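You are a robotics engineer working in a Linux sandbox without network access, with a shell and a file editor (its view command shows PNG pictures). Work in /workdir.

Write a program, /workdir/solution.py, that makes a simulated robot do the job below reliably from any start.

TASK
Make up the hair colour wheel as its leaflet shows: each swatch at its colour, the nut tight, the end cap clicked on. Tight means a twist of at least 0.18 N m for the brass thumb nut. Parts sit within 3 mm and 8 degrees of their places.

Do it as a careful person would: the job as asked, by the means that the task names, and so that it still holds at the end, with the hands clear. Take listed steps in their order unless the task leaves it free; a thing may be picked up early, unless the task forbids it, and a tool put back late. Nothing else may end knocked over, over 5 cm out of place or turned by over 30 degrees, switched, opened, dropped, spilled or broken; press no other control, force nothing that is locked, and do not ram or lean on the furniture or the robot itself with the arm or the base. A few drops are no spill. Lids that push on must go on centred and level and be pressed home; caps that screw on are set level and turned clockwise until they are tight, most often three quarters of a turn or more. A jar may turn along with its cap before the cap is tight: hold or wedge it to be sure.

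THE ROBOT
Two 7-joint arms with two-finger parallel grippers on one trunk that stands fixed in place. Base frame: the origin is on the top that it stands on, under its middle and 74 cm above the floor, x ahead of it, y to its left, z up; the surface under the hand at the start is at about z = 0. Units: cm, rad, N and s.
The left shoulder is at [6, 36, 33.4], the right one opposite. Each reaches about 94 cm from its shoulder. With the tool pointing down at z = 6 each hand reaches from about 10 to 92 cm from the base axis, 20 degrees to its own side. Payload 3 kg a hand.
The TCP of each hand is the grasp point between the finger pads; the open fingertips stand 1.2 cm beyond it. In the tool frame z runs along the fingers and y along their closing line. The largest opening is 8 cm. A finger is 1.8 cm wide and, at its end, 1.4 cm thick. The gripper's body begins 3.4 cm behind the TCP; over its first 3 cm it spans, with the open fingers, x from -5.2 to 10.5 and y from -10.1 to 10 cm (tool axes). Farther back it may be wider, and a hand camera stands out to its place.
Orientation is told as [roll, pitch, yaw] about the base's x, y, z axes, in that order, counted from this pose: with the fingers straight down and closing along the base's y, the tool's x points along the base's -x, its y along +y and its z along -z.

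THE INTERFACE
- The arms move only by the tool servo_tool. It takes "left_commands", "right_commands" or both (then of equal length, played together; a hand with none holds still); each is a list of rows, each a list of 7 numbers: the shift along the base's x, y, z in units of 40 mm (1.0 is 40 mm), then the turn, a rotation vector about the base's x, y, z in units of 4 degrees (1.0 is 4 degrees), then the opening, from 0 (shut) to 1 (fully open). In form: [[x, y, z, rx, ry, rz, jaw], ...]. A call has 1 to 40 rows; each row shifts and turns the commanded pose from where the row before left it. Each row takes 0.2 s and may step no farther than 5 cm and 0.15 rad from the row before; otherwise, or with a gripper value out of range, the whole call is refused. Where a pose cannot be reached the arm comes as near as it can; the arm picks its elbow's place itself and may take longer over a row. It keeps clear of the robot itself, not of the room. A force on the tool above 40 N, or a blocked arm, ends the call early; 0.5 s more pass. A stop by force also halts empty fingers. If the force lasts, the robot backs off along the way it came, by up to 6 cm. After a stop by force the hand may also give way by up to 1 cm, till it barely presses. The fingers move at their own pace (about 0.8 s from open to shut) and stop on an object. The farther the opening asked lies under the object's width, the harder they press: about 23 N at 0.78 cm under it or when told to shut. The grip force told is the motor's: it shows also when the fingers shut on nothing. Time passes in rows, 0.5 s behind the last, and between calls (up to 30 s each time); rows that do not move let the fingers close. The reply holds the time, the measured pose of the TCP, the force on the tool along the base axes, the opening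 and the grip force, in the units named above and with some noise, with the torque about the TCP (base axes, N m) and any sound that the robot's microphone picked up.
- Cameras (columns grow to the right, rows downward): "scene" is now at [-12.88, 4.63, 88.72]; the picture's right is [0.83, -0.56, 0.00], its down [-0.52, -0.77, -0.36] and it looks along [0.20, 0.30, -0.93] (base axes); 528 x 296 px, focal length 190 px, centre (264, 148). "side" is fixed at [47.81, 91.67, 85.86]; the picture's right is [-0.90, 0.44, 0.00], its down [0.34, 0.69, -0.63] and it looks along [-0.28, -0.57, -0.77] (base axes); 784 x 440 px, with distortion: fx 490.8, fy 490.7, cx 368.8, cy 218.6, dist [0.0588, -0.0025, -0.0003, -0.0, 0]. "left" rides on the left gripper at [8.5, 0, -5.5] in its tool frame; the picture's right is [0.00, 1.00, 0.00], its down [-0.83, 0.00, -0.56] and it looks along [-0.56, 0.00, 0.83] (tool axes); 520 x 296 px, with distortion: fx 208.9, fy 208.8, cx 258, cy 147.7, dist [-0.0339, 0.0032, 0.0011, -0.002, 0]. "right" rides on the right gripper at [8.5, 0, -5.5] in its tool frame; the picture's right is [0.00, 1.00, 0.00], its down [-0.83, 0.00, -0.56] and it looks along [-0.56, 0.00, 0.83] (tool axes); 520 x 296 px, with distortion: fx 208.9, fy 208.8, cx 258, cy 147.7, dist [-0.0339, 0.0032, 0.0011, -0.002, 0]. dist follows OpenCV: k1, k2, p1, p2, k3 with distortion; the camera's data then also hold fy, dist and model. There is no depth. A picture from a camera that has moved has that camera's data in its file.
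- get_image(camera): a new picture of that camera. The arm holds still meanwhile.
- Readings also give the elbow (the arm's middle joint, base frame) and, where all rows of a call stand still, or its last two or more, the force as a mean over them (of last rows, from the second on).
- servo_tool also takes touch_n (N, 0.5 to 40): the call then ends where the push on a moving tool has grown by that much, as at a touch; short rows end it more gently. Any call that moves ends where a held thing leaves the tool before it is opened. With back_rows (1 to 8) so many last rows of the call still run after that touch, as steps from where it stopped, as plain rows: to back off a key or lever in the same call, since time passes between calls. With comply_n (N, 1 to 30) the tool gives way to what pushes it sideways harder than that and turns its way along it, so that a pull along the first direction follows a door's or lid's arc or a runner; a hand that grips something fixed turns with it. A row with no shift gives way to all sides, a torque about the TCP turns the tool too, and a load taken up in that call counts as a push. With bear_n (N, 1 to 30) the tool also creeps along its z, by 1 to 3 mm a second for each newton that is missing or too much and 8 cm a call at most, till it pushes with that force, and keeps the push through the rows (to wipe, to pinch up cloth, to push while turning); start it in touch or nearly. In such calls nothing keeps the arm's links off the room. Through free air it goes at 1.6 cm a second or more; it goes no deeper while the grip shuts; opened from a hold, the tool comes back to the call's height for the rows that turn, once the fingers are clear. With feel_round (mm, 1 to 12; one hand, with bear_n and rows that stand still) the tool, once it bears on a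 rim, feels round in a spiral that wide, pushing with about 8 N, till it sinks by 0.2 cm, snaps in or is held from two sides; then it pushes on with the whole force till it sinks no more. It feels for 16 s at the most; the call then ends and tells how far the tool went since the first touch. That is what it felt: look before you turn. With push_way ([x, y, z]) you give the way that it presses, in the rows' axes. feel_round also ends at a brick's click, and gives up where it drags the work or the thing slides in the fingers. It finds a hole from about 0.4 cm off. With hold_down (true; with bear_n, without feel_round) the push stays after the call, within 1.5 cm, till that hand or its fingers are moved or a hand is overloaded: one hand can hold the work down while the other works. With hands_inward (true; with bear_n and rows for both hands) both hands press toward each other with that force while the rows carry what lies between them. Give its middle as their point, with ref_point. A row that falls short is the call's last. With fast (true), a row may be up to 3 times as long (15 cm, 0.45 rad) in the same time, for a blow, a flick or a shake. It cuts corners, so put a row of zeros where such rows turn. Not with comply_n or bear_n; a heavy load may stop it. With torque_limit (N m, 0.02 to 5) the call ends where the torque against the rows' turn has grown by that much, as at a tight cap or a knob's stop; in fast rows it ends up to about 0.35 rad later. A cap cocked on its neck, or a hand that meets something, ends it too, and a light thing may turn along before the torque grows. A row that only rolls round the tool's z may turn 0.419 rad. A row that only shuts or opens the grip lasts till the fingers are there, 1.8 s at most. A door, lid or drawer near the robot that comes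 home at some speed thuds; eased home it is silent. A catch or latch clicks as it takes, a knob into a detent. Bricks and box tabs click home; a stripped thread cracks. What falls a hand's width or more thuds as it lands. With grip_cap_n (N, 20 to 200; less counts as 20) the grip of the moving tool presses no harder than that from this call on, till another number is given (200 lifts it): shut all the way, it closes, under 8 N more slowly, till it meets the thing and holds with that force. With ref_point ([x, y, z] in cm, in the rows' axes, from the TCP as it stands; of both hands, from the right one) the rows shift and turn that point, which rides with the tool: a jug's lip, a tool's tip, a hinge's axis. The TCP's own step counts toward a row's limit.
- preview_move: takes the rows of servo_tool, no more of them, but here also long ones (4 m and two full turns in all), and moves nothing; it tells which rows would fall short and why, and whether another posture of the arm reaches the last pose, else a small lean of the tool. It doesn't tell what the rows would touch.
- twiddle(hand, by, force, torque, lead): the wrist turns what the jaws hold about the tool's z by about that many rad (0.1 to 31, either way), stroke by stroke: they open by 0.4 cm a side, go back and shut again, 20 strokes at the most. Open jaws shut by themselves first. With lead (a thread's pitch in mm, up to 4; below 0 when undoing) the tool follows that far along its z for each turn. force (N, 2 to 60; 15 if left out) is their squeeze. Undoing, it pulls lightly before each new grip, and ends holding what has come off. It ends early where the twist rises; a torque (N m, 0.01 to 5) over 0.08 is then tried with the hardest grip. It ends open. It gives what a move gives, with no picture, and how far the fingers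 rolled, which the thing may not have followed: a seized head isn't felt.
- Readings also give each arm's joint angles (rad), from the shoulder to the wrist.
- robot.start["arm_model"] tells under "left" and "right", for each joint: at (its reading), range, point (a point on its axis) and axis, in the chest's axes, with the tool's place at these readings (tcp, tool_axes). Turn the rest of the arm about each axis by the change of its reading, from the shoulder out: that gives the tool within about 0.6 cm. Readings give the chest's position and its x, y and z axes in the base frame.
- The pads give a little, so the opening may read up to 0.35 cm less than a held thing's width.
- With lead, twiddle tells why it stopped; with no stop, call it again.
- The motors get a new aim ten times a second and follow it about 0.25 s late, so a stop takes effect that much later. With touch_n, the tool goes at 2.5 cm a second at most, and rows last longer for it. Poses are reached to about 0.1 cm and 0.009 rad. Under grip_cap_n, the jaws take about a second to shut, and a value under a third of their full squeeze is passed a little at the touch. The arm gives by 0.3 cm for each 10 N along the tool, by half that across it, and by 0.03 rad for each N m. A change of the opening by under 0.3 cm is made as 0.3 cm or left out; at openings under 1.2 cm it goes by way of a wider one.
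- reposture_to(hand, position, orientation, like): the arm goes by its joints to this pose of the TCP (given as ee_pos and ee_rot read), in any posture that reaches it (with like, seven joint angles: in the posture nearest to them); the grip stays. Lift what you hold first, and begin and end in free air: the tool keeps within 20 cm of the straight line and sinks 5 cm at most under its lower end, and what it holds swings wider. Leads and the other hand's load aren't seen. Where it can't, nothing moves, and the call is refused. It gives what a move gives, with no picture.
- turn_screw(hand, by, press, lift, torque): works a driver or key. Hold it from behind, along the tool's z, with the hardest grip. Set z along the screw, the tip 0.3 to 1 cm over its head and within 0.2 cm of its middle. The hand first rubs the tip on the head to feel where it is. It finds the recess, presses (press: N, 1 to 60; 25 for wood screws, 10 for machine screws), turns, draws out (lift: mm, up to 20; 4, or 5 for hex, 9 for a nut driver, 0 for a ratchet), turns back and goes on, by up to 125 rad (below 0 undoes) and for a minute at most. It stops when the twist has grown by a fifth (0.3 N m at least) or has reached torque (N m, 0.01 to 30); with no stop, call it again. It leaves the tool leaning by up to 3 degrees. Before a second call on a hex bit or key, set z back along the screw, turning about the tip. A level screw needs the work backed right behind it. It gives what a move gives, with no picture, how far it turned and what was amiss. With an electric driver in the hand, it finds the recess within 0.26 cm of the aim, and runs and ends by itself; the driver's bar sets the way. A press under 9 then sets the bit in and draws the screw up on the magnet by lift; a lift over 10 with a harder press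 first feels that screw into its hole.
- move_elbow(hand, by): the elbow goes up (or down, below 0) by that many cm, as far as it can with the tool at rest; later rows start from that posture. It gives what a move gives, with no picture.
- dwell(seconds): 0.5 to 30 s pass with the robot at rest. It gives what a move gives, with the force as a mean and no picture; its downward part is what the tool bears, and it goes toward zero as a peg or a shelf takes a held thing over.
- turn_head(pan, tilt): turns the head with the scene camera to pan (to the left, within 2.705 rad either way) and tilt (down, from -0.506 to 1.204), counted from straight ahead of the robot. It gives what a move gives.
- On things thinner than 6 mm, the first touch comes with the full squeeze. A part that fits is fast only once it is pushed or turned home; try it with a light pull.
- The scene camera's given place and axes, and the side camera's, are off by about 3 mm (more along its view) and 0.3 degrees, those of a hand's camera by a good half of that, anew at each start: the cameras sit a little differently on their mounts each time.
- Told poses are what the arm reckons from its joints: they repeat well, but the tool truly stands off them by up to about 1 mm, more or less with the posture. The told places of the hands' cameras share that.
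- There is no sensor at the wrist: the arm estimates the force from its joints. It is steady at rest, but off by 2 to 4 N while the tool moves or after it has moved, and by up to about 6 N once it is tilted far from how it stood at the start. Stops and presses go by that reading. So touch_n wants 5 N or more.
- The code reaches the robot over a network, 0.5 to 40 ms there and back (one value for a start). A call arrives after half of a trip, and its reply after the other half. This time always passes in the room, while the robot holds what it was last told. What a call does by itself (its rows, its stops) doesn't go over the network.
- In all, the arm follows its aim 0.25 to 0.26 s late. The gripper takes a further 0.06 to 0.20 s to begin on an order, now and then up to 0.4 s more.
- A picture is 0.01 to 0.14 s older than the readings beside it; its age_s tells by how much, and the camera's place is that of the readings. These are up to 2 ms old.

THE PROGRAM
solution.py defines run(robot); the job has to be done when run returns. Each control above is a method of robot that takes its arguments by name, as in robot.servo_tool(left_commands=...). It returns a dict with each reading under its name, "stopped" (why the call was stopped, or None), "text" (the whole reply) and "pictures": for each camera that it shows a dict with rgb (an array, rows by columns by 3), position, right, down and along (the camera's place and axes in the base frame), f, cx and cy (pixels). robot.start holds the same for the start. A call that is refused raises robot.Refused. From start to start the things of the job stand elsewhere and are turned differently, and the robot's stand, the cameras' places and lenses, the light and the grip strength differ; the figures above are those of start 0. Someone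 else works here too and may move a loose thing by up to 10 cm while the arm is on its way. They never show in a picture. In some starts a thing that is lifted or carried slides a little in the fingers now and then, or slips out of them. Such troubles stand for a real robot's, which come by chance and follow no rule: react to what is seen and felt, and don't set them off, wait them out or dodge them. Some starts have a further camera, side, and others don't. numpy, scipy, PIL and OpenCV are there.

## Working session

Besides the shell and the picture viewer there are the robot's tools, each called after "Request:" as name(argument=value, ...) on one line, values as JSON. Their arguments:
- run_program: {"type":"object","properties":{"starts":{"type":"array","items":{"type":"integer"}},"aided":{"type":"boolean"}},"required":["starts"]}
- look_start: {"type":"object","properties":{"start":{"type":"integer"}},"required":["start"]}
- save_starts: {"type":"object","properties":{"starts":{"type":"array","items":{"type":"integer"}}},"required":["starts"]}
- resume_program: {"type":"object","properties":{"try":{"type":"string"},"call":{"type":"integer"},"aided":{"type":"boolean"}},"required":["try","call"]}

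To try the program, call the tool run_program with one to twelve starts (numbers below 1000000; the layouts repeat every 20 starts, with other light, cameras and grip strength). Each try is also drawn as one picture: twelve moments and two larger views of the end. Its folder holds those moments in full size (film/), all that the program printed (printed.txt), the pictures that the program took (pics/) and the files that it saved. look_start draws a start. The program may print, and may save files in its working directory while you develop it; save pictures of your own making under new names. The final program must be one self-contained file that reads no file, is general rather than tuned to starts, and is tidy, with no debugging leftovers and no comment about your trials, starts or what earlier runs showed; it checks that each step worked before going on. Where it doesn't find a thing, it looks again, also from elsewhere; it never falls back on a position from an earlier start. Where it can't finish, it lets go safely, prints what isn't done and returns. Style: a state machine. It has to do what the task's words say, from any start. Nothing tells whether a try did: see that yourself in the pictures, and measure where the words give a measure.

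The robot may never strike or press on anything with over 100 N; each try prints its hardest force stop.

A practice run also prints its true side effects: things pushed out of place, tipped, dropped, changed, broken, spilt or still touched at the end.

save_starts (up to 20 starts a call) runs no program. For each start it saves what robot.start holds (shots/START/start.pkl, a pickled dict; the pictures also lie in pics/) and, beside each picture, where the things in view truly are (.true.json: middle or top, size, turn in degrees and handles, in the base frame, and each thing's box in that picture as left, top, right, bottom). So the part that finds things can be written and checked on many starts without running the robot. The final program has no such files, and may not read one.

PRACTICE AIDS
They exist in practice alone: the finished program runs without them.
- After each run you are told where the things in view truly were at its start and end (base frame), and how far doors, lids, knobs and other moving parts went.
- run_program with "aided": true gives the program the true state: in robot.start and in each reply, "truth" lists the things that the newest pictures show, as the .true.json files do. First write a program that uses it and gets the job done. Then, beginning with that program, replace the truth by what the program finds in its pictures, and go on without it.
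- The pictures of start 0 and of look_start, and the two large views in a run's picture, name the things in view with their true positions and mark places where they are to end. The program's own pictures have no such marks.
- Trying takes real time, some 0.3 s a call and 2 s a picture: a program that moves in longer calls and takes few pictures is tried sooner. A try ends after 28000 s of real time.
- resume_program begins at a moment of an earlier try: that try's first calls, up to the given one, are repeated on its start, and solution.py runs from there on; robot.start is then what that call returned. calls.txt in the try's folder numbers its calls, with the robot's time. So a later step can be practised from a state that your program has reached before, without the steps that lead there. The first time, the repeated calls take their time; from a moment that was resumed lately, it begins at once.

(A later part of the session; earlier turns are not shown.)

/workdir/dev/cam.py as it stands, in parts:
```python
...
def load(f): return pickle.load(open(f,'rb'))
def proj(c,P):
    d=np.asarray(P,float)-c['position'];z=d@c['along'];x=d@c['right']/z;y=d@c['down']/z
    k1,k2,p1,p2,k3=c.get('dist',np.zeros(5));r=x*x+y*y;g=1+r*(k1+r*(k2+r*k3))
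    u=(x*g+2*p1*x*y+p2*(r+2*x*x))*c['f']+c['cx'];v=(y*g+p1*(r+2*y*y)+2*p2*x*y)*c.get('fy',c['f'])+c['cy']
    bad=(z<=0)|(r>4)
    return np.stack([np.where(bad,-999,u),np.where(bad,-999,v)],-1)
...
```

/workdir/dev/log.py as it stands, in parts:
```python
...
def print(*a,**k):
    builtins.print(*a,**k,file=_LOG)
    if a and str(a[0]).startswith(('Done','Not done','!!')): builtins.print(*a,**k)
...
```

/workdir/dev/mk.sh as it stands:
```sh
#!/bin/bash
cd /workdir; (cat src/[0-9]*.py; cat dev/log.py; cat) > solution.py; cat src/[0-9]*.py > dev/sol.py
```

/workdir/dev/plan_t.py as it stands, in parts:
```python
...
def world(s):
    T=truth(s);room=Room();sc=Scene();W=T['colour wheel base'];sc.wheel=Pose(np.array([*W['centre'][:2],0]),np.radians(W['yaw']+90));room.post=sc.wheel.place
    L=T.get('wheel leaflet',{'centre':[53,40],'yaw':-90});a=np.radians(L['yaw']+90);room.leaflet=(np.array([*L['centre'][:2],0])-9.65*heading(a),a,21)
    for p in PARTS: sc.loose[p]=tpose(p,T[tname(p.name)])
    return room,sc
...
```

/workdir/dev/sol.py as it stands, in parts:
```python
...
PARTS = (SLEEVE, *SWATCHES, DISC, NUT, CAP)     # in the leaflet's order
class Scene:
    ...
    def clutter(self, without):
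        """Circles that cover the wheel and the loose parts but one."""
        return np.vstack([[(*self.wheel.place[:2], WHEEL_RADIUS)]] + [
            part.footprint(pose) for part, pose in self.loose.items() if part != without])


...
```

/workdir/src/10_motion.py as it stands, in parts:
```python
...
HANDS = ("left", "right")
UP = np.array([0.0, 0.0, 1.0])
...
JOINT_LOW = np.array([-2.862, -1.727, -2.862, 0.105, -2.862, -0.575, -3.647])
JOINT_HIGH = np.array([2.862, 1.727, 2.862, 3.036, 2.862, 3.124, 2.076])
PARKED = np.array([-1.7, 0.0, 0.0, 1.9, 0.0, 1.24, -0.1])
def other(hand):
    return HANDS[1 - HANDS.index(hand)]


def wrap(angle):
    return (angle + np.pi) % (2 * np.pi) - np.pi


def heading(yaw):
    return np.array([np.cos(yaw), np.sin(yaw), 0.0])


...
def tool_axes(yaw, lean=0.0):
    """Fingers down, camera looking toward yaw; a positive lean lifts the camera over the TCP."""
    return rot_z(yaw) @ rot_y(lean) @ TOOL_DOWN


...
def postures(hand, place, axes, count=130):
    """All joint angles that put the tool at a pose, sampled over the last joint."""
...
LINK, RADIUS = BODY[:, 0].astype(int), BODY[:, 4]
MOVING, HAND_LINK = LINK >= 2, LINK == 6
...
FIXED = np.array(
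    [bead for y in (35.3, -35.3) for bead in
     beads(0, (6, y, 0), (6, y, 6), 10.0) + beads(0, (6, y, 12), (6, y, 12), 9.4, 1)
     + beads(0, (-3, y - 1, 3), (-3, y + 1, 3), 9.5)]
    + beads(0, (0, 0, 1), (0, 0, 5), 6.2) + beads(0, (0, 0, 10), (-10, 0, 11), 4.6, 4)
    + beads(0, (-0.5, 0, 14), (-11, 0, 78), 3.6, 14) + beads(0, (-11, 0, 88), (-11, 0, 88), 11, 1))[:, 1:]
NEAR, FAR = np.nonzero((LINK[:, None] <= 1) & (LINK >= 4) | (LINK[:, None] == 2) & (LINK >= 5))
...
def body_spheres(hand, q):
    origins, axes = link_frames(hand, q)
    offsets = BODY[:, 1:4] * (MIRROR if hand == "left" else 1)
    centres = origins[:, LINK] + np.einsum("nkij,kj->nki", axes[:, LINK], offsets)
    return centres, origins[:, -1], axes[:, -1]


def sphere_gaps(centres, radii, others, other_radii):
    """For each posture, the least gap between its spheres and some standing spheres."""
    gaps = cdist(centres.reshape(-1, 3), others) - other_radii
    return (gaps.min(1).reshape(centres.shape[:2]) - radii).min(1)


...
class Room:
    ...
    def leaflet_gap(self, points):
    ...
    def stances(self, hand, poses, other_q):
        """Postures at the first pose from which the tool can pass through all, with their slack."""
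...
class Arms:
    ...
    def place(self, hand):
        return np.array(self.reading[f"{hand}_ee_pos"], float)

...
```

View /workdir/start0/pics/000_side.png

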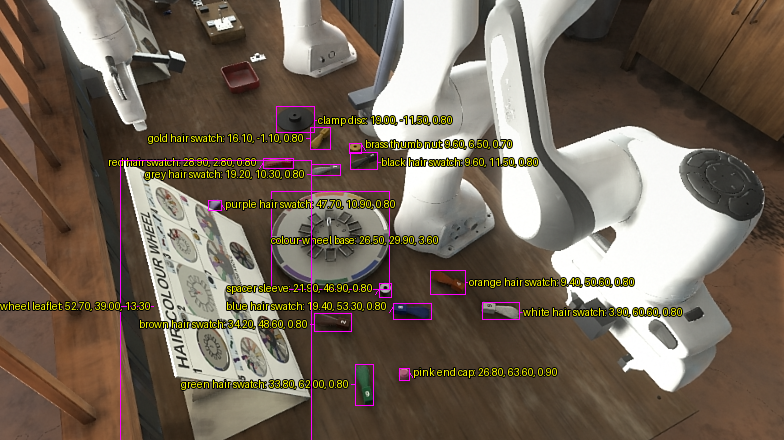

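```bash
cd /workdir; echo | dev/mk.sh; cd dev; (timeout 500 python3 plan_t.py 0 1 2 3 4 5 6 7 8 9 > /tmp/p0.txt &  timeout 500 python3 plan_t.py 10 11 12 13 14 15 16 17 18 19 > /tmp/p1.txt; wait); cat /tmp/p0.txt /tmp/p1.txt
```

```text
0 8s F:sleeve/l L35 k0 s4.5 f1.5 | black/r L30 s2.9,5.5 f1.2 | brown/l L20 s4.5,4.1 f5.3 | orange/l L-10 s2.5,1.3 f5.1 | gold/l L-18 s1.4,1.0 f2.7 | white/l L-10 s4.9,1.2 f10.6 | grey/l L-10 s5.2,2.0 f5.2 | blue/l L-18 s3.1,0.4 f7.9 | green/l L-10 s3.1,2.9 f3.7 | purple/l L-18 s2.2,3.3 f12.7 | nut/r L0 s1.0,2.1 f12.9 | cap/l L0 s3.8,1.3 f19.7
1 8s black/r L-18 s0.7,4.0 f8.3 | orange/l L-10 s1.2,2.8 f4.1 | F:gold/l L-15 k20 s2.1 f6.2 | grey/l L-10 s3.2,6.0 f5.8 | purple/l L20 s4.5,5.6 f6.0
2 5s !!sleeve [28. 86.] neither arm reaches its place on the wheel | black/l L30 s1.1,6.4 f3.3 | brown/l L-10 s4.8,5.5 f1.5 | red/l L-10 s5.2,2.0 f1.8 | F:orange/l L35 k-40 s1.6 f10.6 | orange/l L-18 s7.7,0.1 f4.0 | F:gold/r L-15 k0 s2.2 f7.1 | gold/l L-18 s4.9,1.0 f6.7 | white/l L-18 s3.7,1.0 f7.4 | !!grey [ 3. 21.] neither arm reaches its place on the wheel | blue/l L10 s5.5,2.8 f11.4 | purple/l L30 s5.0,6.9 f6.9 | !!disc [36. -1.] neither arm reaches its place on the wheel | nut/l L0 s3.6,0.7 f25.9 | cap/l L0 s9.6,0.5 f20.5
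3 10s F:black/l L-15 k40 s1.4 f7.4 | red/l L-10 s6.6,9.6 f2.9 | orange/l L-18 s1.0,9.0 f8.7 | gold/l L-18 s3.4,11.6 f8.3 | white/l L20 s1.3,8.0 f8.2 | purple/r L10 s5.0,9.2 f5.2 | F:nut/r L-15 k0 s2.7 f28.9
4 6s black/l L20 s0.9,6.9 f12.3 | brown/l L30 s6.5,6.7 f3.5 | red/l L20 s3.6,4.2 f9.5 | !!orange [15. 43.] neither arm reaches it | gold/l L-10 s2.5,3.4 f3.8 | white/l L-10 s10.8,1.7 f6.0 | grey/r L-10 s5.5,3.2 f1.8 | blue/l L-10 s6.6,3.2 f14.1 | purple/l L30 s5.7,6.7 f3.8
5 5s !!sleeve [ 4. 48.] neither arm reaches it | black/l L-18 s4.8,4.3 f3.7 | red/r L-10 s1.7,7.1 f11.2 | orange/l L-10 s3.2,1.5 f5.7 | gold/l L-10 s8.8,2.6 f3.3 | white/l L-10 s7.9,1.9 f8.5 | grey/r L-18 s4.1,3.1 f4.4 | blue/l L-10 s8.9,1.8 f5.8 | purple/l L20 s6.5,5.9 f3.6
6 10s !!sleeve [14. 46.] neither arm reaches it | black/l L-18 s10.8,3.8 f2.3 | brown/l L20 s1.6,6.5 f4.3 | F:red/r L0 k20 s1.2 f5.0 | !!orange [18. 36.] neither arm reaches it | white/l L-10 s3.4,1.6 f5.6 | F:blue/r L35 k40 s3.6 f6.9 | blue/r L0 s1.5,2.7 f3.8 | green/l L-10 s3.7,3.1 f4.3 | F:nut/l L-15 k0 s0.6 f28.2
7 9s black/l L10 s8.4,6.3 f6.1 | red/l L10 s9.0,4.1 f3.5 | orange/l L-10 s3.3,4.4 f3.8 | white/l L-10 s5.8,1.7 f4.0 | grey/r L-18 s1.3,8.1 f11.1 | blue/l L-18 s3.4,3.2 f8.3 | F:disc/l L-15 k0 s1.8 f18.6
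8 9s black/l L-18 s2.2,7.0 f3.1 | gold/r L-10 s2.5,7.4 f5.2 | white/r L-10 s5.1,4.9 f6.1 | grey/r L0 s1.5,4.4 f9.0 | green/r L-10 s1.7,7.2 f21.1 | purple/r L-18 s4.5,8.3 f7.1 | F:cap/r L-15 k0 s1.9 f25.1
9 13s F:sleeve/r L-15 k0 s0.8 f9.3 | black/r L-10 s3.0,4.4 f2.6 | red/r L-18 s6.3,3.5 f6.4 | F:gold/r L35 k-40 s0.6 f6.2 | white/l L20 s3.6,8.7 f4.7 | F:grey/l L35 k40 s0.7 f6.8 | grey/l L-10 s7.9,11.7 f4.0 | F:nut/r L35 k0 s5.4 f28.1
10 11s F:black/l L-15 k40 s1.7 f8.2 | F:red/r L25 k-20 s2.2 f9.6 | gold/l L-18 s1.2,3.4 f1.3 | F:white/r L-15 k20 s3.0 f2.9 | F:nut/r L35 k0 s3.3 f30.7
11 8s black/l L10 s7.3,5.5 f3.4 | brown/l L10 s4.4,4.3 f6.4 | !!orange [13. 46.] neither arm reaches it | gold/r L-10 s9.2,2.8 f3.6 | F:white/l L35 k0 s5.8 f8.9 | white/l L-10 s7.4,2.1 f3.5 | F:grey/r L0 k0 s2.9 f8.9 | grey/r L-18 s9.9,2.4 f4.4 | blue/l L10 s5.2,3.9 f10.2 | green/l L30 s9.2,5.7 f1.8 | purple/l L-18 s6.9,4.8 f6.1
12 9s brown/l L-18 s4.6,5.0 f4.4 | red/l L10 s12.6,4.1 f6.8 | orange/l L30 s7.1,3.9 f3.0 | white/l L-10 s4.8,1.7 f13.5 | grey/r L-10 s4.5,6.2 f8.1 | F:blue/l L-15 k-40 s0.8 f13.1 | purple/l L-18 s7.7,5.3 f2.8
13 8s sleeve/l L0 s0.4,9.7 f10.3 | black/l L-10 s6.9,9.1 f4.1 | gold/r L-18 s1.4,6.4 f8.2 | grey/l L-18 s1.3,11.7 f10.2 | purple/r L-18 s4.3,8.9 f6.8 | F:nut/r L-15 k0 s1.6 f28.6
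14 8s F:orange/l L-15 k20 s1.8 f5.9 | orange/r L-18 s4.8,6.6 f5.5 | F:gold/r L-15 k-20 s3.0 f4.2 | gold/r L-10 s6.1,5.4 f4.2 | blue/l L-18 s0.8,3.7 f17.3 | green/l L-10 s4.9,4.3 f15.5 | purple/l L10 s6.6,4.5 f4.5
15 7s gold/l L-10 s5.5,9.6 f3.3 | white/l L-18 s1.5,4.7 f1.2 | blue/l L-10 s1.8,7.4 f9.3 | !!nut [ 18. -34.] neither arm reaches it
16 7s !!sleeve [16. 27.] neither arm reaches it | black/l L-10 s1.7,4.0 f3.5 | gold/r L-10 s5.1,5.1 f3.1 | white/r L-18 s2.0,7.3 f3.8 | blue/l L-10 s3.3,4.8 f8.7
17 13s F:sleeve/r L-15 k0 s5.5 f11.8 | !!black [ 18. -42.] neither arm reaches it | red/r L-18 s4.0,4.6 f2.1 | F:gold/r L35 k0 s4.1 f2.4 | white/l L-10 s3.3,7.5 f6.9 | blue/l L10 s3.3,10.6 f7.8 | F:nut/r L35 k0 s2.2 f28.1
18 11s black/l L0 s1.5,5.7 f4.8 | red/l L-18 s2.9,10.4 f3.8 | !!gold [ 18. -40.] neither arm reaches it | !!white [ 2. 21.] neither arm reaches it | F:blue/r L-15 k-40 s3.6 f1.4 | purple/r L-10 s5.8,10.8 f2.7 | F:cap/r L-15 k0 s0.6 f20.4
19 8s F:sleeve/l L35 k0 s2.3 f7.8 | black/l L20 s1.2,6.5 f3.9 | brown/l L10 s6.6,5.8 f3.2 | orange/l L-10 s7.3,3.4 f5.4 | white/l L10 s11.9,1.8 f2.5 | !!grey [13. 25.] neither arm reaches it | blue/l L-10 s4.3,4.2 f3.2 | green/l L-10 s7.3,4.3 f4.5 | purple/l L-10 s5.7,4.8 f9.9
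```

```bash
cd /workdir/dev; cat > t.py <<'E'
from plan_t import *
for s in range(20):
    room,sc=world(s)
    for p,pose in sc.loose.items():
        for y in (36,-36):
            d=pose.place[:2]-[6,y];r=np.linalg.norm(d)
            if r<16.5:
                a=np.arctan2(d[1],d[0]);cl=sc.clutter(p)
                print(s,p.name,pose.place[:2].round(1),'r%.1f'%r,'az%.0f'%np.degrees(a),('hair%.0f'%np.degrees(wrap(pose.yaw-a))) if p.is_swatch else '', 'wheel',sc.wheel.place[:2], 'gap%.1f'%(np.linalg.norm(cl[:,:2]-pose.place[:2],axis=1)-cl[:,2]).min())
    if s==2: print('   L2 wheel',sc.wheel,room.leaflet)
E
python3 t.py
```

```text
1 black [ 6.7 20.8] r15.2 az-87 hair169 wheel [34.9 37.2] gap10.9
1 orange [17.6 46.3] r15.5 az42 hair-174 wheel [34.9 37.2] gap6.8
2 orange [-0.8 50.6] r16.1 az115 hair56 wheel [25.8 40.8] gap14.1
2 grey [ 3. 21.] r15.3 az-101 hair96 wheel [25.8 40.8] gap10.4
   L2 wheel Pose(place=array([25.8, 40.8,  0. ]), yaw=np.float64(-0.08726646259971647)) (array([43.35, 40.  ,  0.  ]), np.float64(0.0), 21)
3 black [ 12.3 -21.7] r15.6 az66 hair-68 wheel [27.4 -4.8] gap9.9
3 nut [ 17.2 -47.6] r16.1 az-46  wheel [27.4 -4.8] gap6.6
4 orange [14.5 43.2] r11.1 az40 hair64 wheel [32.  32.8] gap7.5
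5 sleeve [ 4.2 48.1] r12.2 az98  wheel [28.5 34. ] gap14.1
6 sleeve [14.2 45.9] r12.9 az50  wheel [23.3 18.2] gap4.7
6 orange [17.7 36.2] r11.7 az1 hair95 wheel [23.3 18.2] gap5.2
6 nut [  8.  -21.2] r14.9 az82  wheel [23.3 18.2] gap17.8
7 disc [  6.3 -20. ] r16.0 az89  wheel [31.  25.5] gap14.5
8 gold [ 22.1 -36.2] r16.1 az-1 hair-34 wheel [27.  -7.5] gap8.1
8 cap [21.2 32.4] r15.6 az-13  wheel [27.  -7.5] gap8.7
9 sleeve [18.3 28. ] r14.7 az-33  wheel [ 31.  -14.5] gap12.3
9 gold [ 17.3 -44.4] r14.1 az-37 hair80 wheel [ 31.  -14.5] gap9.4
9 grey [ 12.3 -22.3] r15.1 az65 hair95 wheel [ 31.  -14.5] gap7.5
10 gold [ 20.7 -33.6] r14.9 az9 hair-22 wheel [31.  -4.5] gap4.0
11 orange [12.6 45.8] r11.9 az56 hair14 wheel [31.  35.5] gap8.3
12 blue [12.7 47.7] r13.5 az60 hair-104 wheel [31.  25.5] gap12.6
13 gold [ 21.  -38.3] r15.2 az-9 hair161 wheel [ 34.2 -11.9] gap5.9
13 grey [ 12.8 -22.1] r15.4 az64 hair151 wheel [ 34.2 -11.9] gap10.9
13 nut [ 11.7 -49.2] r14.4 az-67  wheel [ 34.2 -11.9] gap12.5
14 orange [16.5 46.4] r14.8 az45 hair-48 wheel [29.3 24.7] gap8.6
14 blue [ 7.4 49.1] r13.2 az84 hair-9 wheel [29.3 24.7] gap8.1
15 blue [22.2 36.1] r16.2 az0 hair-151 wheel [32.7  4.5] gap4.2
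15 nut [ 18.2 -34.2] r12.3 az8  wheel [32.7  4.5] gap8.2
16 sleeve [16.1 27.2] r13.4 az-41  wheel [32.   0.4] gap5.3
16 black [ 17.3 -24. ] r16.5 az47 hair-42 wheel [32.   0.4] gap6.4
16 white [21.  35.5] r15.0 az-2 hair-20 wheel [32.   0.4] gap6.7
17 black [ 17.6 -41.9] r13.0 az-27 hair103 wheel [ 24.9 -14.2] gap5.3
17 nut [  5.9 -52.1] r16.1 az-90  wheel [ 24.9 -14.2] gap14.0
18 gold [ 18.5 -40.5] r13.2 az-20 hair58 wheel [30.7 -3.7] gap8.4
18 white [ 1.8 20.7] r15.9 az-105 hair102 wheel [30.7 -3.7] gap11.5
18 cap [18.2 28.3] r14.4 az-32  wheel [30.7 -3.7] gap4.8
19 grey [12.9 24.7] r13.2 az-59 hair92 wheel [33.1 35. ] gap6.8
```

View /workdir/dev/layouts.png

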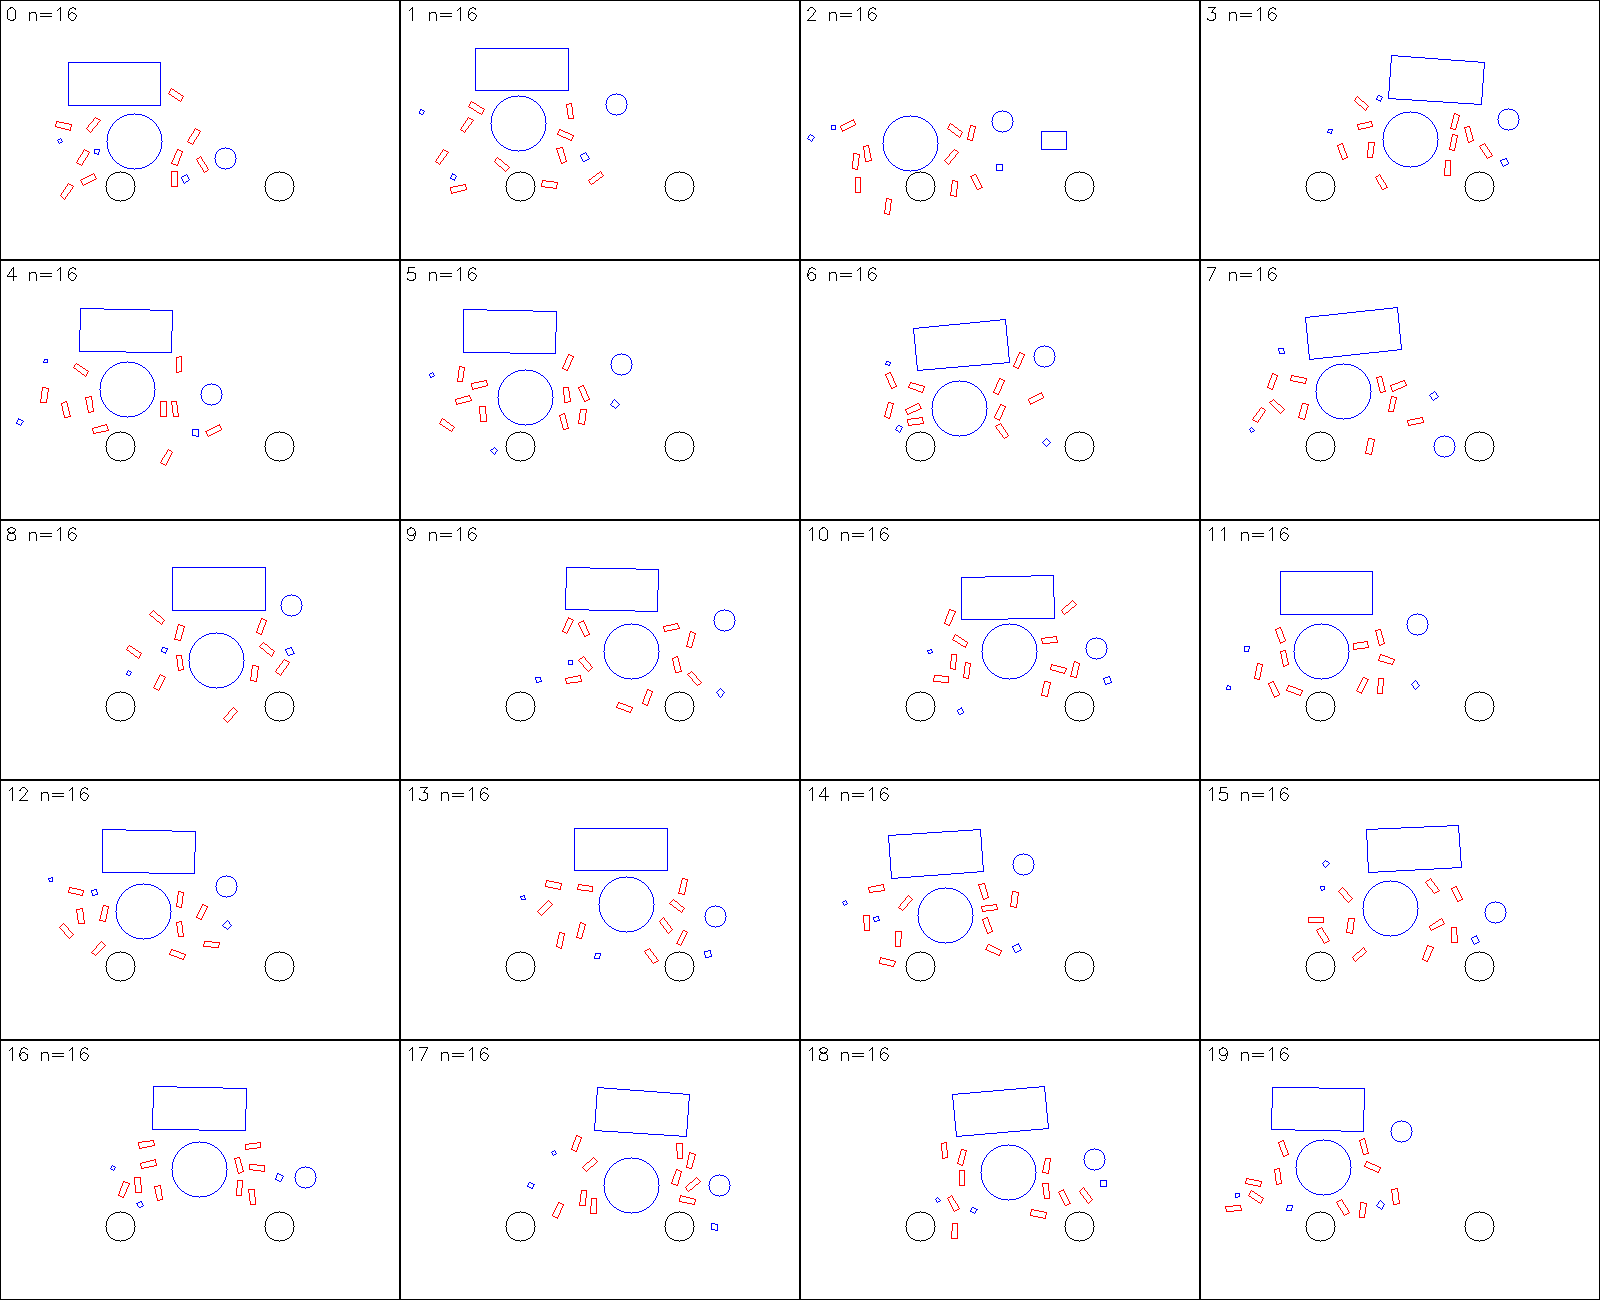

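```bash
cd /workdir/dev; cat > t.py <<'E'
from plan_t import *
cases=[(4,'orange'),(5,'sleeve'),(6,'sleeve'),(6,'orange'),(11,'orange'),(15,'nut'),(16,'sleeve'),(17,'black'),(18,'gold'),(18,'white'),(19,'grey'),(9,'gold'),(12,'blue')]
for s,n in cases:
    room,sc=world(s);p=[x for x in PARTS if x.name==n][0];pose=sc.loose[p]
    ped=np.array([6,36*np.sign(pose.place[1]),0]);d=pose.place-ped;az=np.arctan2(d[1],d[0])
    for mode in ('grasp','drag'):
      if mode=='grasp' and p.is_swatch and n!='orange':continue
      res=[]
      for h in HANDS:
        for lean in (35,45,52,60,-15,-22,-30,-38):
          best=(-9,0)
          for dy in range(-50,51,10):
            yaw=az+np.radians(dy)+(np.pi if lean<0 else 0);L=np.radians(lean);R=tool_axes(yaw,L)
            low=1.2*np.cos(L)+.9*abs(np.sin(L));cor=1.2*abs(np.sin(L))-.9*np.cos(L)
            out=heading(az+np.radians(dy))
            pl=pose.place+((.6*out+(low+.25)*UP) if mode=='grasp' else ((.5+cor)*out+(low+1.6)*UP))
            q,sl=room.stances(h,[(pl+2*out+2*UP,R),(pl,R)],PARKED)
            if len(q):best=max(best,(round(sl.max(),1),dy))
          if best[0]>0:res.append(f'{h[0]}{lean}:{best[0]}@{best[1]}')
      print(s,n,'r%.1f'%np.linalg.norm(d),mode,' '.join(res))
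E
python3 t.py
```

```text
4 orange r11.1 grasp l52:0.3@-30 l-30:0.2@40
4 orange r11.1 drag l52:0.7@40 l60:1.7@10 l-30:0.4@30
5 sleeve r12.2 grasp l45:0.8@-50 l52:0.3@20 l-22:0.7@-30 l-30:0.8@-20
5 sleeve r12.2 drag l45:1.0@-50 l52:2.0@10 l60:1.7@20 l-22:0.6@-30 l-30:1.0@-40
6 sleeve r12.9 grasp l35:0.2@50 l45:1.2@50 l52:0.3@50 l-15:0.4@40 l-22:1.2@-30 l-30:0.8@40
6 sleeve r12.9 drag l35:0.2@50 l45:1.4@50 l52:2.5@20 l60:1.7@50 l-15:0.3@-30 l-22:1.1@30 l-30:0.9@40
6 orange r11.7 grasp l52:0.3@40 l-30:0.4@40 r52:0.3@0 r-30:0.4@10
6 orange r11.7 drag l52:0.9@10 l60:1.7@20 l-30:0.5@30 r52:0.9@0 r60:1.7@-10 r-30:0.5@0
11 orange r11.9 grasp l45:0.3@50 l52:0.3@50 l-22:0.3@40 l-30:0.8@40
11 orange r11.9 drag l45:0.5@50 l52:1.5@40 l60:1.7@30 l-22:0.2@30 l-30:0.9@40
15 nut r12.3 grasp l52:0.3@50 l-30:0.8@30 r52:0.3@50 r-22:0.1@-40 r-30:0.8@30
15 nut r12.3 drag l45:0.2@40 l52:1.3@30 l60:1.7@20 l-30:1.0@20 r45:0.3@-50 r52:1.3@30 r60:1.7@20 r-22:0.1@-40 r-30:0.8@-40
16 sleeve r13.4 grasp l45:0.7@50 l52:0.3@50 l-15:0.1@40 l-22:0.8@40 l-30:0.8@40 r45:0.7@50 r52:0.3@50 r-15:0.1@40 r-22:0.8@40 r-30:0.8@40
16 sleeve r13.4 drag l45:1.0@50 l52:2.0@40 l60:1.7@50 l-22:0.7@-30 l-30:0.7@40 r45:1.0@50 r52:2.0@40 r60:1.7@50 r-22:0.7@-30 r-30:1.7@30
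17 black r13.0 drag l45:1.3@40 l52:1.4@50 l60:1.7@50 r35:0.1@-50 r45:1.3@40 r52:2.4@30 r60:1.7@50 r-15:0.2@30 r-22:1.1@30 r-30:0.8@40
18 gold r13.2 drag l35:0.1@50 l45:1.4@40 l52:2.3@40 l60:1.7@50 l-22:0.2@40 l-30:1.0@40 r35:0.2@-50 r45:1.5@-50 r52:2.6@0 r60:1.7@50 r-15:0.4@30 r-22:1.2@30 r-30:0.7@40
18 white r15.9 drag l35:1.4@40 l45:1.7@50 l52:1.0@50 l-15:1.9@30 l-22:1.8@40 l-30:1.1@30 r35:1.7@50 r45:1.7@50 r52:1.0@50 r-15:0.7@40 r-22:1.8@40 r-30:2.7@40
19 grey r13.2 drag l45:0.7@50 l52:1.7@30 l60:1.7@40 l-22:0.4@-30 l-30:0.7@40 r45:0.7@50 r52:1.7@30 r60:1.7@40 r-22:0.4@-30 r-30:1.3@30
9 gold r14.1 drag r35:1.0@40 r45:2.5@-50 r52:3.6@0 r60:1.7@50 r-15:1.3@30 r-22:2.2@30 r-30:1.1@-50
12 blue r13.5 drag l35:0.7@50 l45:2.1@50 l52:3.2@30 l60:1.7@50 l-15:0.9@30 l-22:1.8@30 l-30:0.7@50
```

Request:
look_start(start=2)

```text
t: 0.0
left_ee_pos: [6.87, 77.98, 33.9]
left_ee_rot: [0.0, 0.0, 0.0]
left_force: [0.0, 0.0, 0.0]
left_ft_torque: [0.0, 0.0, 0.0]
left_finger_gap: 8.0
left_gripper_force: 0.0
left_joint angles: [-1.527, -0.393, -0.023, 2.463, -0.01, 1.07, -1.543]
left_elbow: [5.62, 31.5, 65.78]
right_ee_pos: [48.43, 0.22, 25.34]
right_ee_rot: [0.0, 0.0, 0.0]
right_force: [0.0, 0.0, 0.0]
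right_ft_torque: [0.0, 0.0, 0.0]
right_finger_gap: 8.0
right_gripper_force: 0.1
right_joint angles: [0.611, 0.12, 0.096, 2.131, -0.016, 0.892, 0.717]
right_elbow: [15.3, -28.51, 63.8]
chest position: [0.01, -0.01, 33.38]
chest axes: [[1.0, 0.0, 0.0], [0.0, 1.0, 0.0], [0.0, 0.0, 1.0]]
pictures: runs/025_start2/pics/000_scene.png, runs/025_start2/pics/000_right.png, runs/025_start2/pics/000_left.png, runs/025_start2/pics/000_side.png
```

```bash
cd /workdir; python3 -c "
import cv2,numpy as np
from dev.cam import *
a=[cv2.imread(f'runs/025_start2/pics/000_{n}.png') for n in ('side','scene','right','left')]
cv2.imwrite('dev/a.png',V(H(a[0],a[1]),H(a[2],a[3])))"
```

```text
(no output)
```

View /workdir/dev/a.png

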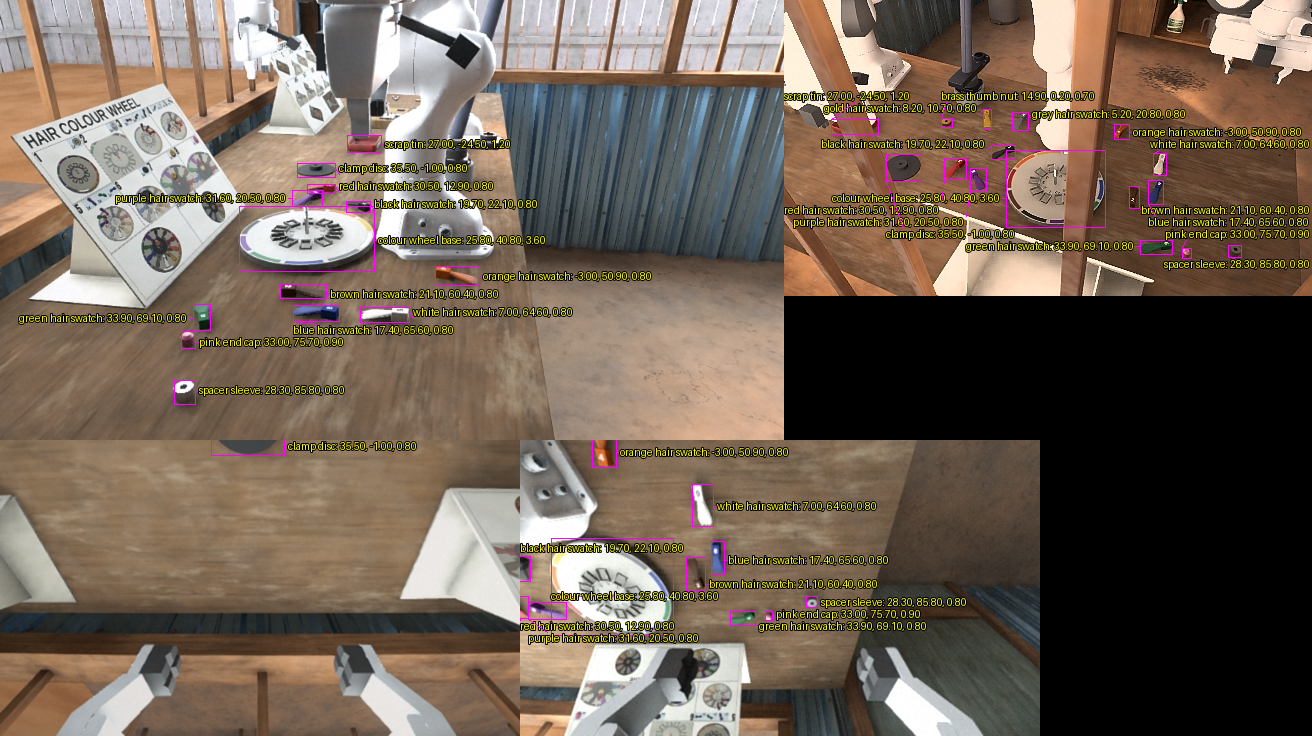

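```bash
cd /workdir/dev; cat > t.py <<'E'
from plan_t import *
import pickle
from cam import *
d=pickle.load(open('../shots/2/start.pkl','rb'));c=d['pictures']['side']
g=np.array([(x,y,0) for x in np.arange(30,75,.1) for y in np.arange(0,80,.2)]);uv=proj(c,g)
for px in((147,308),(243,220),(30,299)): print(g[np.argmin(np.linalg.norm(uv-px,axis=1))])
room,sc=world(2)
def terms(room,hand,q):
        centres, tcp, axes = body_spheres(hand, q)
        moving, radii = centres[:, MOVING], RADIUS[MOVING]
        bottom = centres[..., 2] - RADIUS
        return np.array([
            (np.linalg.norm(centres[:, NEAR] - centres[:, FAR], axis=2) - RADIUS[NEAR] - RADIUS[FAR]).min(1) - 2.1,
            sphere_gaps(moving, radii, FIXED[:, :3], FIXED[:, 3]),
            (room.leaflet_gap(moving) - radii).min(1),
            25 * np.minimum(q - JOINT_LOW, JOINT_HIGH - q).min(1)]).T
W=sc.wheel.place
for h in HANDS:
  for z in (3.3,4.1,5,7,9):
    o=[]
    for yaw in range(0,360,20):
        q=postures(h,W+z*UP,tool_axes(np.radians(yaw)))
        if len(q):
            t=terms(room,h,q);i=t.min(1).argmax()
            if t[i].min()>-1.5:o.append(f'{yaw}:{t[i].round(1).tolist()}')
    print(h,z,*o)
E
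python3 t.py
```

```text
[43.2 68.2  0. ]
[41.6 33.6  0. ]
[62.3 68.8  0. ]
left 3.3 0:[3.2, 0.6, 12.3, 4.4] 20:[2.2, 0.1, 14.8, 2.1] 40:[4.2, 1.4, 13.0, 5.8] 60:[5.2, 3.9, 11.4, 4.6] 80:[3.2, 1.9, 10.6, 4.5] 100:[2.2, 0.7, 10.6, 3.6] 120:[2.7, 1.1, 11.4, 2.9] 140:[4.4, 2.8, 12.0, 3.3] 160:[6.8, 5.2, 10.6, 5.8] 180:[7.2, 5.3, 10.1, 5.5] 200:[7.2, 5.1, 10.6, 5.5] 220:[7.2, 5.6, 12.0, 5.9] 240:[5.2, 4.1, 11.4, 5.9] 260:[3.2, 1.9, 10.6, 5.3] 280:[2.2, 0.7, 10.6, 2.6] 300:[2.7, 1.1, 11.4, 4.8] 320:[4.4, 2.8, 12.2, 4.6] 340:[5.0, 2.7, 12.4, 4.0]
left 4.1 0:[2.8, 0.7, 12.5, 4.6] 20:[1.8, 0.2, 15.2, 2.2] 40:[3.8, 1.6, 13.4, 5.1] 60:[5.0, 4.1, 11.8, 4.7] 80:[3.0, 2.0, 11.0, 5.2] 100:[1.4, 0.9, 11.0, 1.9] 120:[2.3, 1.2, 11.8, 2.5] 140:[4.2, 2.8, 12.4, 5.5] 160:[6.6, 5.3, 11.0, 5.6] 180:[7.1, 5.5, 10.5, 5.5] 200:[7.0, 5.3, 11.0, 5.3] 220:[7.2, 5.7, 12.4, 5.8] 240:[5.0, 4.1, 11.8, 5.2] 260:[3.0, 2.0, 11.0, 4.3] 280:[2.0, 0.9, 11.0, 2.5] 300:[2.5, 1.2, 11.8, 3.6] 320:[4.2, 2.8, 13.4, 3.5] 340:[4.7, 2.9, 12.5, 4.6]
left 5 0:[2.4, 0.7, 13.3, 3.5] 20:[2.1, 0.1, 13.7, 3.8] 40:[3.5, 1.5, 13.2, 5.5] 60:[4.9, 4.1, 12.3, 4.8] 80:[2.8, 2.1, 11.5, 4.2] 100:[1.8, 1.0, 11.5, 1.1] 120:[2.3, 1.3, 12.3, 3.5] 140:[4.0, 2.9, 12.8, 4.6] 160:[6.5, 5.3, 11.5, 5.4] 180:[6.9, 5.6, 11.0, 5.7] 200:[6.8, 5.5, 11.5, 5.6] 220:[7.2, 5.9, 12.8, 5.8] 240:[4.9, 4.2, 12.3, 5.0] 260:[2.8, 2.1, 11.5, 2.6] 280:[1.8, 1.0, 11.5, 2.9] 300:[2.3, 1.3, 12.3, 4.9] 320:[4.0, 2.9, 13.8, 4.6] 340:[4.3, 2.8, 13.0, 4.4]
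left 7 0:[1.7, 0.7, 14.4, 5.5] 20:[1.4, 0.2, 14.0, 4.1] 40:[2.9, 1.5, 14.8, 5.4] 60:[4.7, 4.2, 13.3, 5.3] 80:[2.6, 2.2, 12.5, 2.6] 100:[1.6, 1.0, 12.5, 5.3] 120:[2.1, 1.4, 13.3, 5.2] 140:[3.8, 3.1, 13.8, 5.5] 160:[5.3, 5.6, 12.5, 5.5] 180:[5.3, 5.7, 12.0, 5.4] 200:[5.4, 5.5, 12.5, 5.3] 220:[5.4, 5.9, 13.8, 5.2] 240:[4.4, 4.4, 13.3, 5.0] 260:[2.6, 2.2, 12.5, 3.3] 280:[1.6, 1.0, 12.5, 4.5] 300:[2.1, 1.4, 13.3, 4.7] 320:[3.8, 3.1, 14.8, 3.3] 340:[3.7, 2.9, 14.5, 5.4]
left 9 0:[1.4, 1.1, 15.3, 5.1] 20:[1.0, 0.6, 15.2, 4.9] 40:[2.3, 1.9, 15.8, 2.9] 60:[2.4, 4.4, 14.3, 2.6] 80:[2.3, 2.4, 13.5, 2.7] 100:[1.7, 1.3, 13.5, 5.2] 120:[1.6, 1.6, 14.3, 5.3] 140:[2.4, 3.3, 14.8, 2.4] 160:[2.5, 5.8, 13.5, 2.3] 180:[2.4, 5.9, 13.0, 2.4] 200:[2.4, 5.7, 13.5, 2.5] 220:[2.4, 6.1, 14.8, 2.6] 240:[2.4, 4.6, 14.3, 2.7] 260:[2.4, 2.4, 13.5, 2.5] 280:[1.7, 1.3, 13.5, 5.0] 300:[1.8, 1.6, 14.3, 4.9] 320:[2.2, 3.3, 15.8, 3.1] 340:[2.2, 3.2, 16.0, 3.0]
right 3.3 0:[21.4, 0.6, 14.5, 3.9] 20:[21.3, 0.1, 14.8, 4.0] 40:[21.3, 1.4, 13.0, 5.2] 60:[21.3, 2.9, 11.4, 5.7] 80:[21.3, 1.9, 10.6, 8.2] 100:[21.3, 0.7, 10.6, 6.4] 120:[21.4, 1.1, 11.4, 10.9] 140:[21.3, 2.8, 12.0, 3.4] 160:[21.3, 3.1, 10.6, 4.2] 180:[21.3, 3.0, 10.1, 4.9] 200:[21.3, 3.0, 10.6, 5.4] 220:[21.3, 2.9, 12.0, 5.8] 240:[21.3, 2.9, 11.4, 6.2] 260:[21.4, 1.9, 10.6, 5.1] 280:[21.2, 0.7, 10.6, 2.7] 320:[21.4, 1.2, 13.0, 2.2] 340:[21.3, 2.7, 14.8, 4.4]
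right 4.1 0:[21.4, 0.7, 14.9, 10.5] 20:[21.4, 0.2, 15.2, 8.2] 40:[21.3, 1.6, 13.4, 6.1] 60:[21.3, 3.5, 11.8, 6.5] 80:[21.4, 2.0, 11.0, 8.9] 100:[21.4, 0.9, 11.0, 10.9] 120:[21.4, 1.2, 11.8, 2.4] 140:[21.4, 2.8, 12.4, 8.3] 160:[21.3, 3.6, 11.0, 5.4] 180:[21.3, 3.6, 10.5, 5.9] 200:[21.3, 3.5, 11.0, 6.3] 220:[21.3, 3.5, 12.4, 6.7] 240:[21.4, 3.5, 11.8, 7.0] 260:[21.4, 2.0, 11.0, 9.1] 280:[21.3, 0.9, 11.0, 4.3] 320:[21.5, 1.9, 13.4, 2.2] 340:[21.4, 2.9, 15.2, 4.4]
right 5 0:[21.5, 0.7, 15.4, 3.6] 20:[21.4, 0.1, 15.6, 7.6] 40:[21.4, 1.5, 13.8, 7.0] 60:[21.4, 4.1, 12.3, 7.3] 80:[21.4, 2.1, 11.5, 9.5] 100:[21.4, 1.0, 11.5, 9.7] 120:[21.5, 1.3, 12.3, 4.4] 140:[21.4, 2.9, 12.8, 10.0] 160:[21.4, 4.3, 11.5, 6.3] 180:[21.4, 4.2, 11.0, 6.7] 200:[21.4, 4.2, 11.5, 7.1] 220:[21.4, 4.2, 12.8, 7.5] 240:[21.4, 4.1, 12.3, 7.8] 260:[21.5, 2.1, 11.5, 10.8] 280:[21.5, 1.0, 11.5, 2.2] 320:[21.5, 2.6, 13.8, 2.2] 340:[21.5, 2.8, 15.6, 7.8]
right 7 0:[21.5, 0.7, 16.4, 9.9] 20:[21.5, 0.2, 16.6, 11.3] 40:[21.5, 1.5, 14.8, 13.3] 60:[21.5, 4.2, 13.3, 13.0] 80:[21.5, 2.2, 12.5, 9.0] 100:[21.5, 1.0, 12.5, 10.9] 120:[21.4, 1.4, 13.3, 7.0] 140:[21.5, 3.1, 13.8, 13.3] 160:[21.4, 5.6, 12.5, 7.9] 180:[21.4, 5.7, 12.0, 8.2] 200:[21.5, 5.5, 12.5, 8.5] 220:[21.5, 5.7, 13.8, 8.9] 240:[21.5, 4.4, 13.3, 9.1] 260:[21.5, 2.2, 12.5, 12.2] 280:[21.4, 1.0, 12.5, 7.2] 320:[21.5, 3.1, 14.8, 2.2] 340:[21.5, 2.9, 16.6, 4.4]
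right 9 0:[21.6, 1.1, 17.4, 14.1] 20:[21.4, 0.6, 17.6, 2.1] 40:[21.5, 1.9, 15.8, 9.5] 60:[21.6, 4.4, 14.3, 14.0] 80:[21.6, 2.4, 13.5, 14.2] 100:[21.5, 1.3, 13.5, 10.3] 120:[21.6, 1.6, 14.3, 14.2] 140:[21.5, 3.3, 14.8, 8.7] 160:[21.5, 5.8, 13.5, 11.0] 180:[21.5, 5.9, 13.0, 12.5] 200:[21.5, 5.7, 13.5, 6.0] 220:[21.5, 6.1, 14.8, 7.0] 240:[21.6, 4.6, 14.3, 14.0] 260:[21.6, 2.4, 13.5, 12.2] 280:[21.5, 1.3, 13.5, 8.4] 320:[21.6, 2.3, 15.8, 3.3] 340:[21.6, 3.2, 17.6, 11.1]
```

```bash
cd /workdir/dev; sed -i "s/{'centre':\[53,40\],'yaw':-90}/{'centre':[52,47.5],'yaw':-92.6}/" plan_t.py; cat > tt.py <<'E'
from plan_t import *
def terms(room,hand,q,oq=PARKED):
        centres, tcp, axes = body_spheres(hand, q)
        moving, radii = centres[:, MOVING], RADIUS[MOVING]
        bottom = centres[..., 2] - RADIUS
        return np.array([
            (np.linalg.norm(centres[:, NEAR] - centres[:, FAR], axis=2) - RADIUS[NEAR] - RADIUS[FAR]).min(1) - 2.1,
            sphere_gaps(moving, radii, FIXED[:, :3], FIXED[:, 3]),
            sphere_gaps(moving, radii, body_spheres(other(hand), oq)[0][0], RADIUS) - 2.2,
            (room.leaflet_gap(moving) - radii).min(1),
            25 * np.minimum(q - JOINT_LOW, JOINT_HIGH - q).min(1)]).T
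E
cat > t.py <<'E'
from tt import *
room,sc=world(2)
W=sc.wheel.place
for h in HANDS:
  for z in (3.3,7,10,13):
    o=[]
    for yaw in range(0,360,40):
        q=postures(h,W+z*UP,tool_axes(np.radians(yaw)))
        if len(q):
            t=terms(room,h,q);i=t.min(1).argmax()
            if t[i].min()>-3.5:o.append(f'{yaw}:{t[i].round(1).tolist()}'+(str(q[i].round(1)) if yaw==160 else ''))
    print(h,z,*o)
E
python3 t.py
```

```text
left 3.3 0:[3.2, 0.6, 55.1, 11.0, 4.4] 40:[4.2, 1.4, 60.1, 11.6, 5.8] 80:[3.2, 1.9, 60.1, 9.4, 4.5] 120:[2.7, 1.1, 61.1, 10.5, 2.9] 160:[6.8, 5.2, 60.1, 9.3, 5.8][-0.3  0.3 -0.2  2.8 -2.6 -0.1 -1.4] 200:[7.2, 5.1, 60.2, 9.6, 5.5] 240:[5.2, 4.1, 56.9, 10.1, 5.9] 280:[2.2, 0.7, 52.1, 9.5, 2.6] 320:[4.4, 2.8, 55.4, 11.0, 4.6]
left 7 0:[1.7, 0.7, 58.6, 13.4, 5.5] 40:[2.9, 1.5, 57.3, 13.5, 5.4] 80:[2.6, 2.2, 57.5, 11.3, 2.6] 120:[2.1, 1.4, 58.7, 12.3, 5.2] 160:[5.3, 5.6, 57.4, 11.2, 5.5][ 0.3  0.2 -0.7  2.8 -2.6 -0.2 -1.3] 200:[5.4, 5.5, 57.4, 11.4, 5.3] 240:[4.4, 4.4, 58.9, 12.0, 5.0] 280:[1.6, 1.0, 56.5, 11.4, 4.5] 320:[3.8, 3.1, 58.5, 13.9, 3.3]
left 10 0:[1.0, 1.4, 58.7, 16.0, 1.4] 40:[1.0, 2.2, 55.1, 15.0, 1.3] 80:[1.0, 2.6, 58.6, 12.8, 1.0] 120:[1.0, 1.8, 58.6, 13.8, 1.2] 160:[1.0, 6.0, 55.0, 12.7, 1.4][ 1.   0.1 -1.3  2.8 -2.8 -0.3 -1. ] 200:[1.0, 5.9, 55.1, 12.9, 1.2] 240:[1.0, 4.8, 58.6, 13.5, 1.1] 280:[1.0, 1.5, 58.6, 12.9, 1.3] 320:[1.0, 3.5, 55.0, 15.4, 1.4]
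left 13 0:[1.1, 2.7, 59.1, 17.5, 1.5] 40:[1.1, 3.4, 52.6, 16.5, 1.3] 80:[1.2, 3.7, 52.7, 14.3, 1.1] 120:[1.1, 2.9, 59.1, 15.3, 1.3] 160:[1.1, 6.8, 52.5, 14.2, 1.5][ 1.7  0.2 -2.1  2.8 -2.8 -0.4 -1. ] 200:[1.2, 6.8, 52.6, 14.4, 1.2] 240:[1.2, 5.7, 59.0, 15.0, 1.1] 280:[0.9, 2.6, 52.8, 14.4, 0.8] 320:[1.1, 4.5, 52.5, 16.9, 1.4]
right 3.3 0:[21.3, 0.6, -1.4, 13.4, 3.9] 40:[21.3, 1.4, -1.5, 11.6, 5.2] 80:[21.3, 1.9, -1.6, 9.4, 6.1] 120:[21.2, 1.1, -1.3, 10.5, 0.8] 160:[21.3, 3.1, -1.4, 9.3, 4.2][-2.2 -1.6 -2.   0.7 -1.2  1.3 -1.2] 200:[21.3, 3.0, -1.5, 9.6, 5.4] 240:[21.3, 2.9, -1.6, 10.1, 6.2] 280:[21.2, 0.7, -1.3, 9.5, 2.7] 320:[21.4, 1.4, -2.9, 12.1, 1.1]
right 7
right 10
right 13
```

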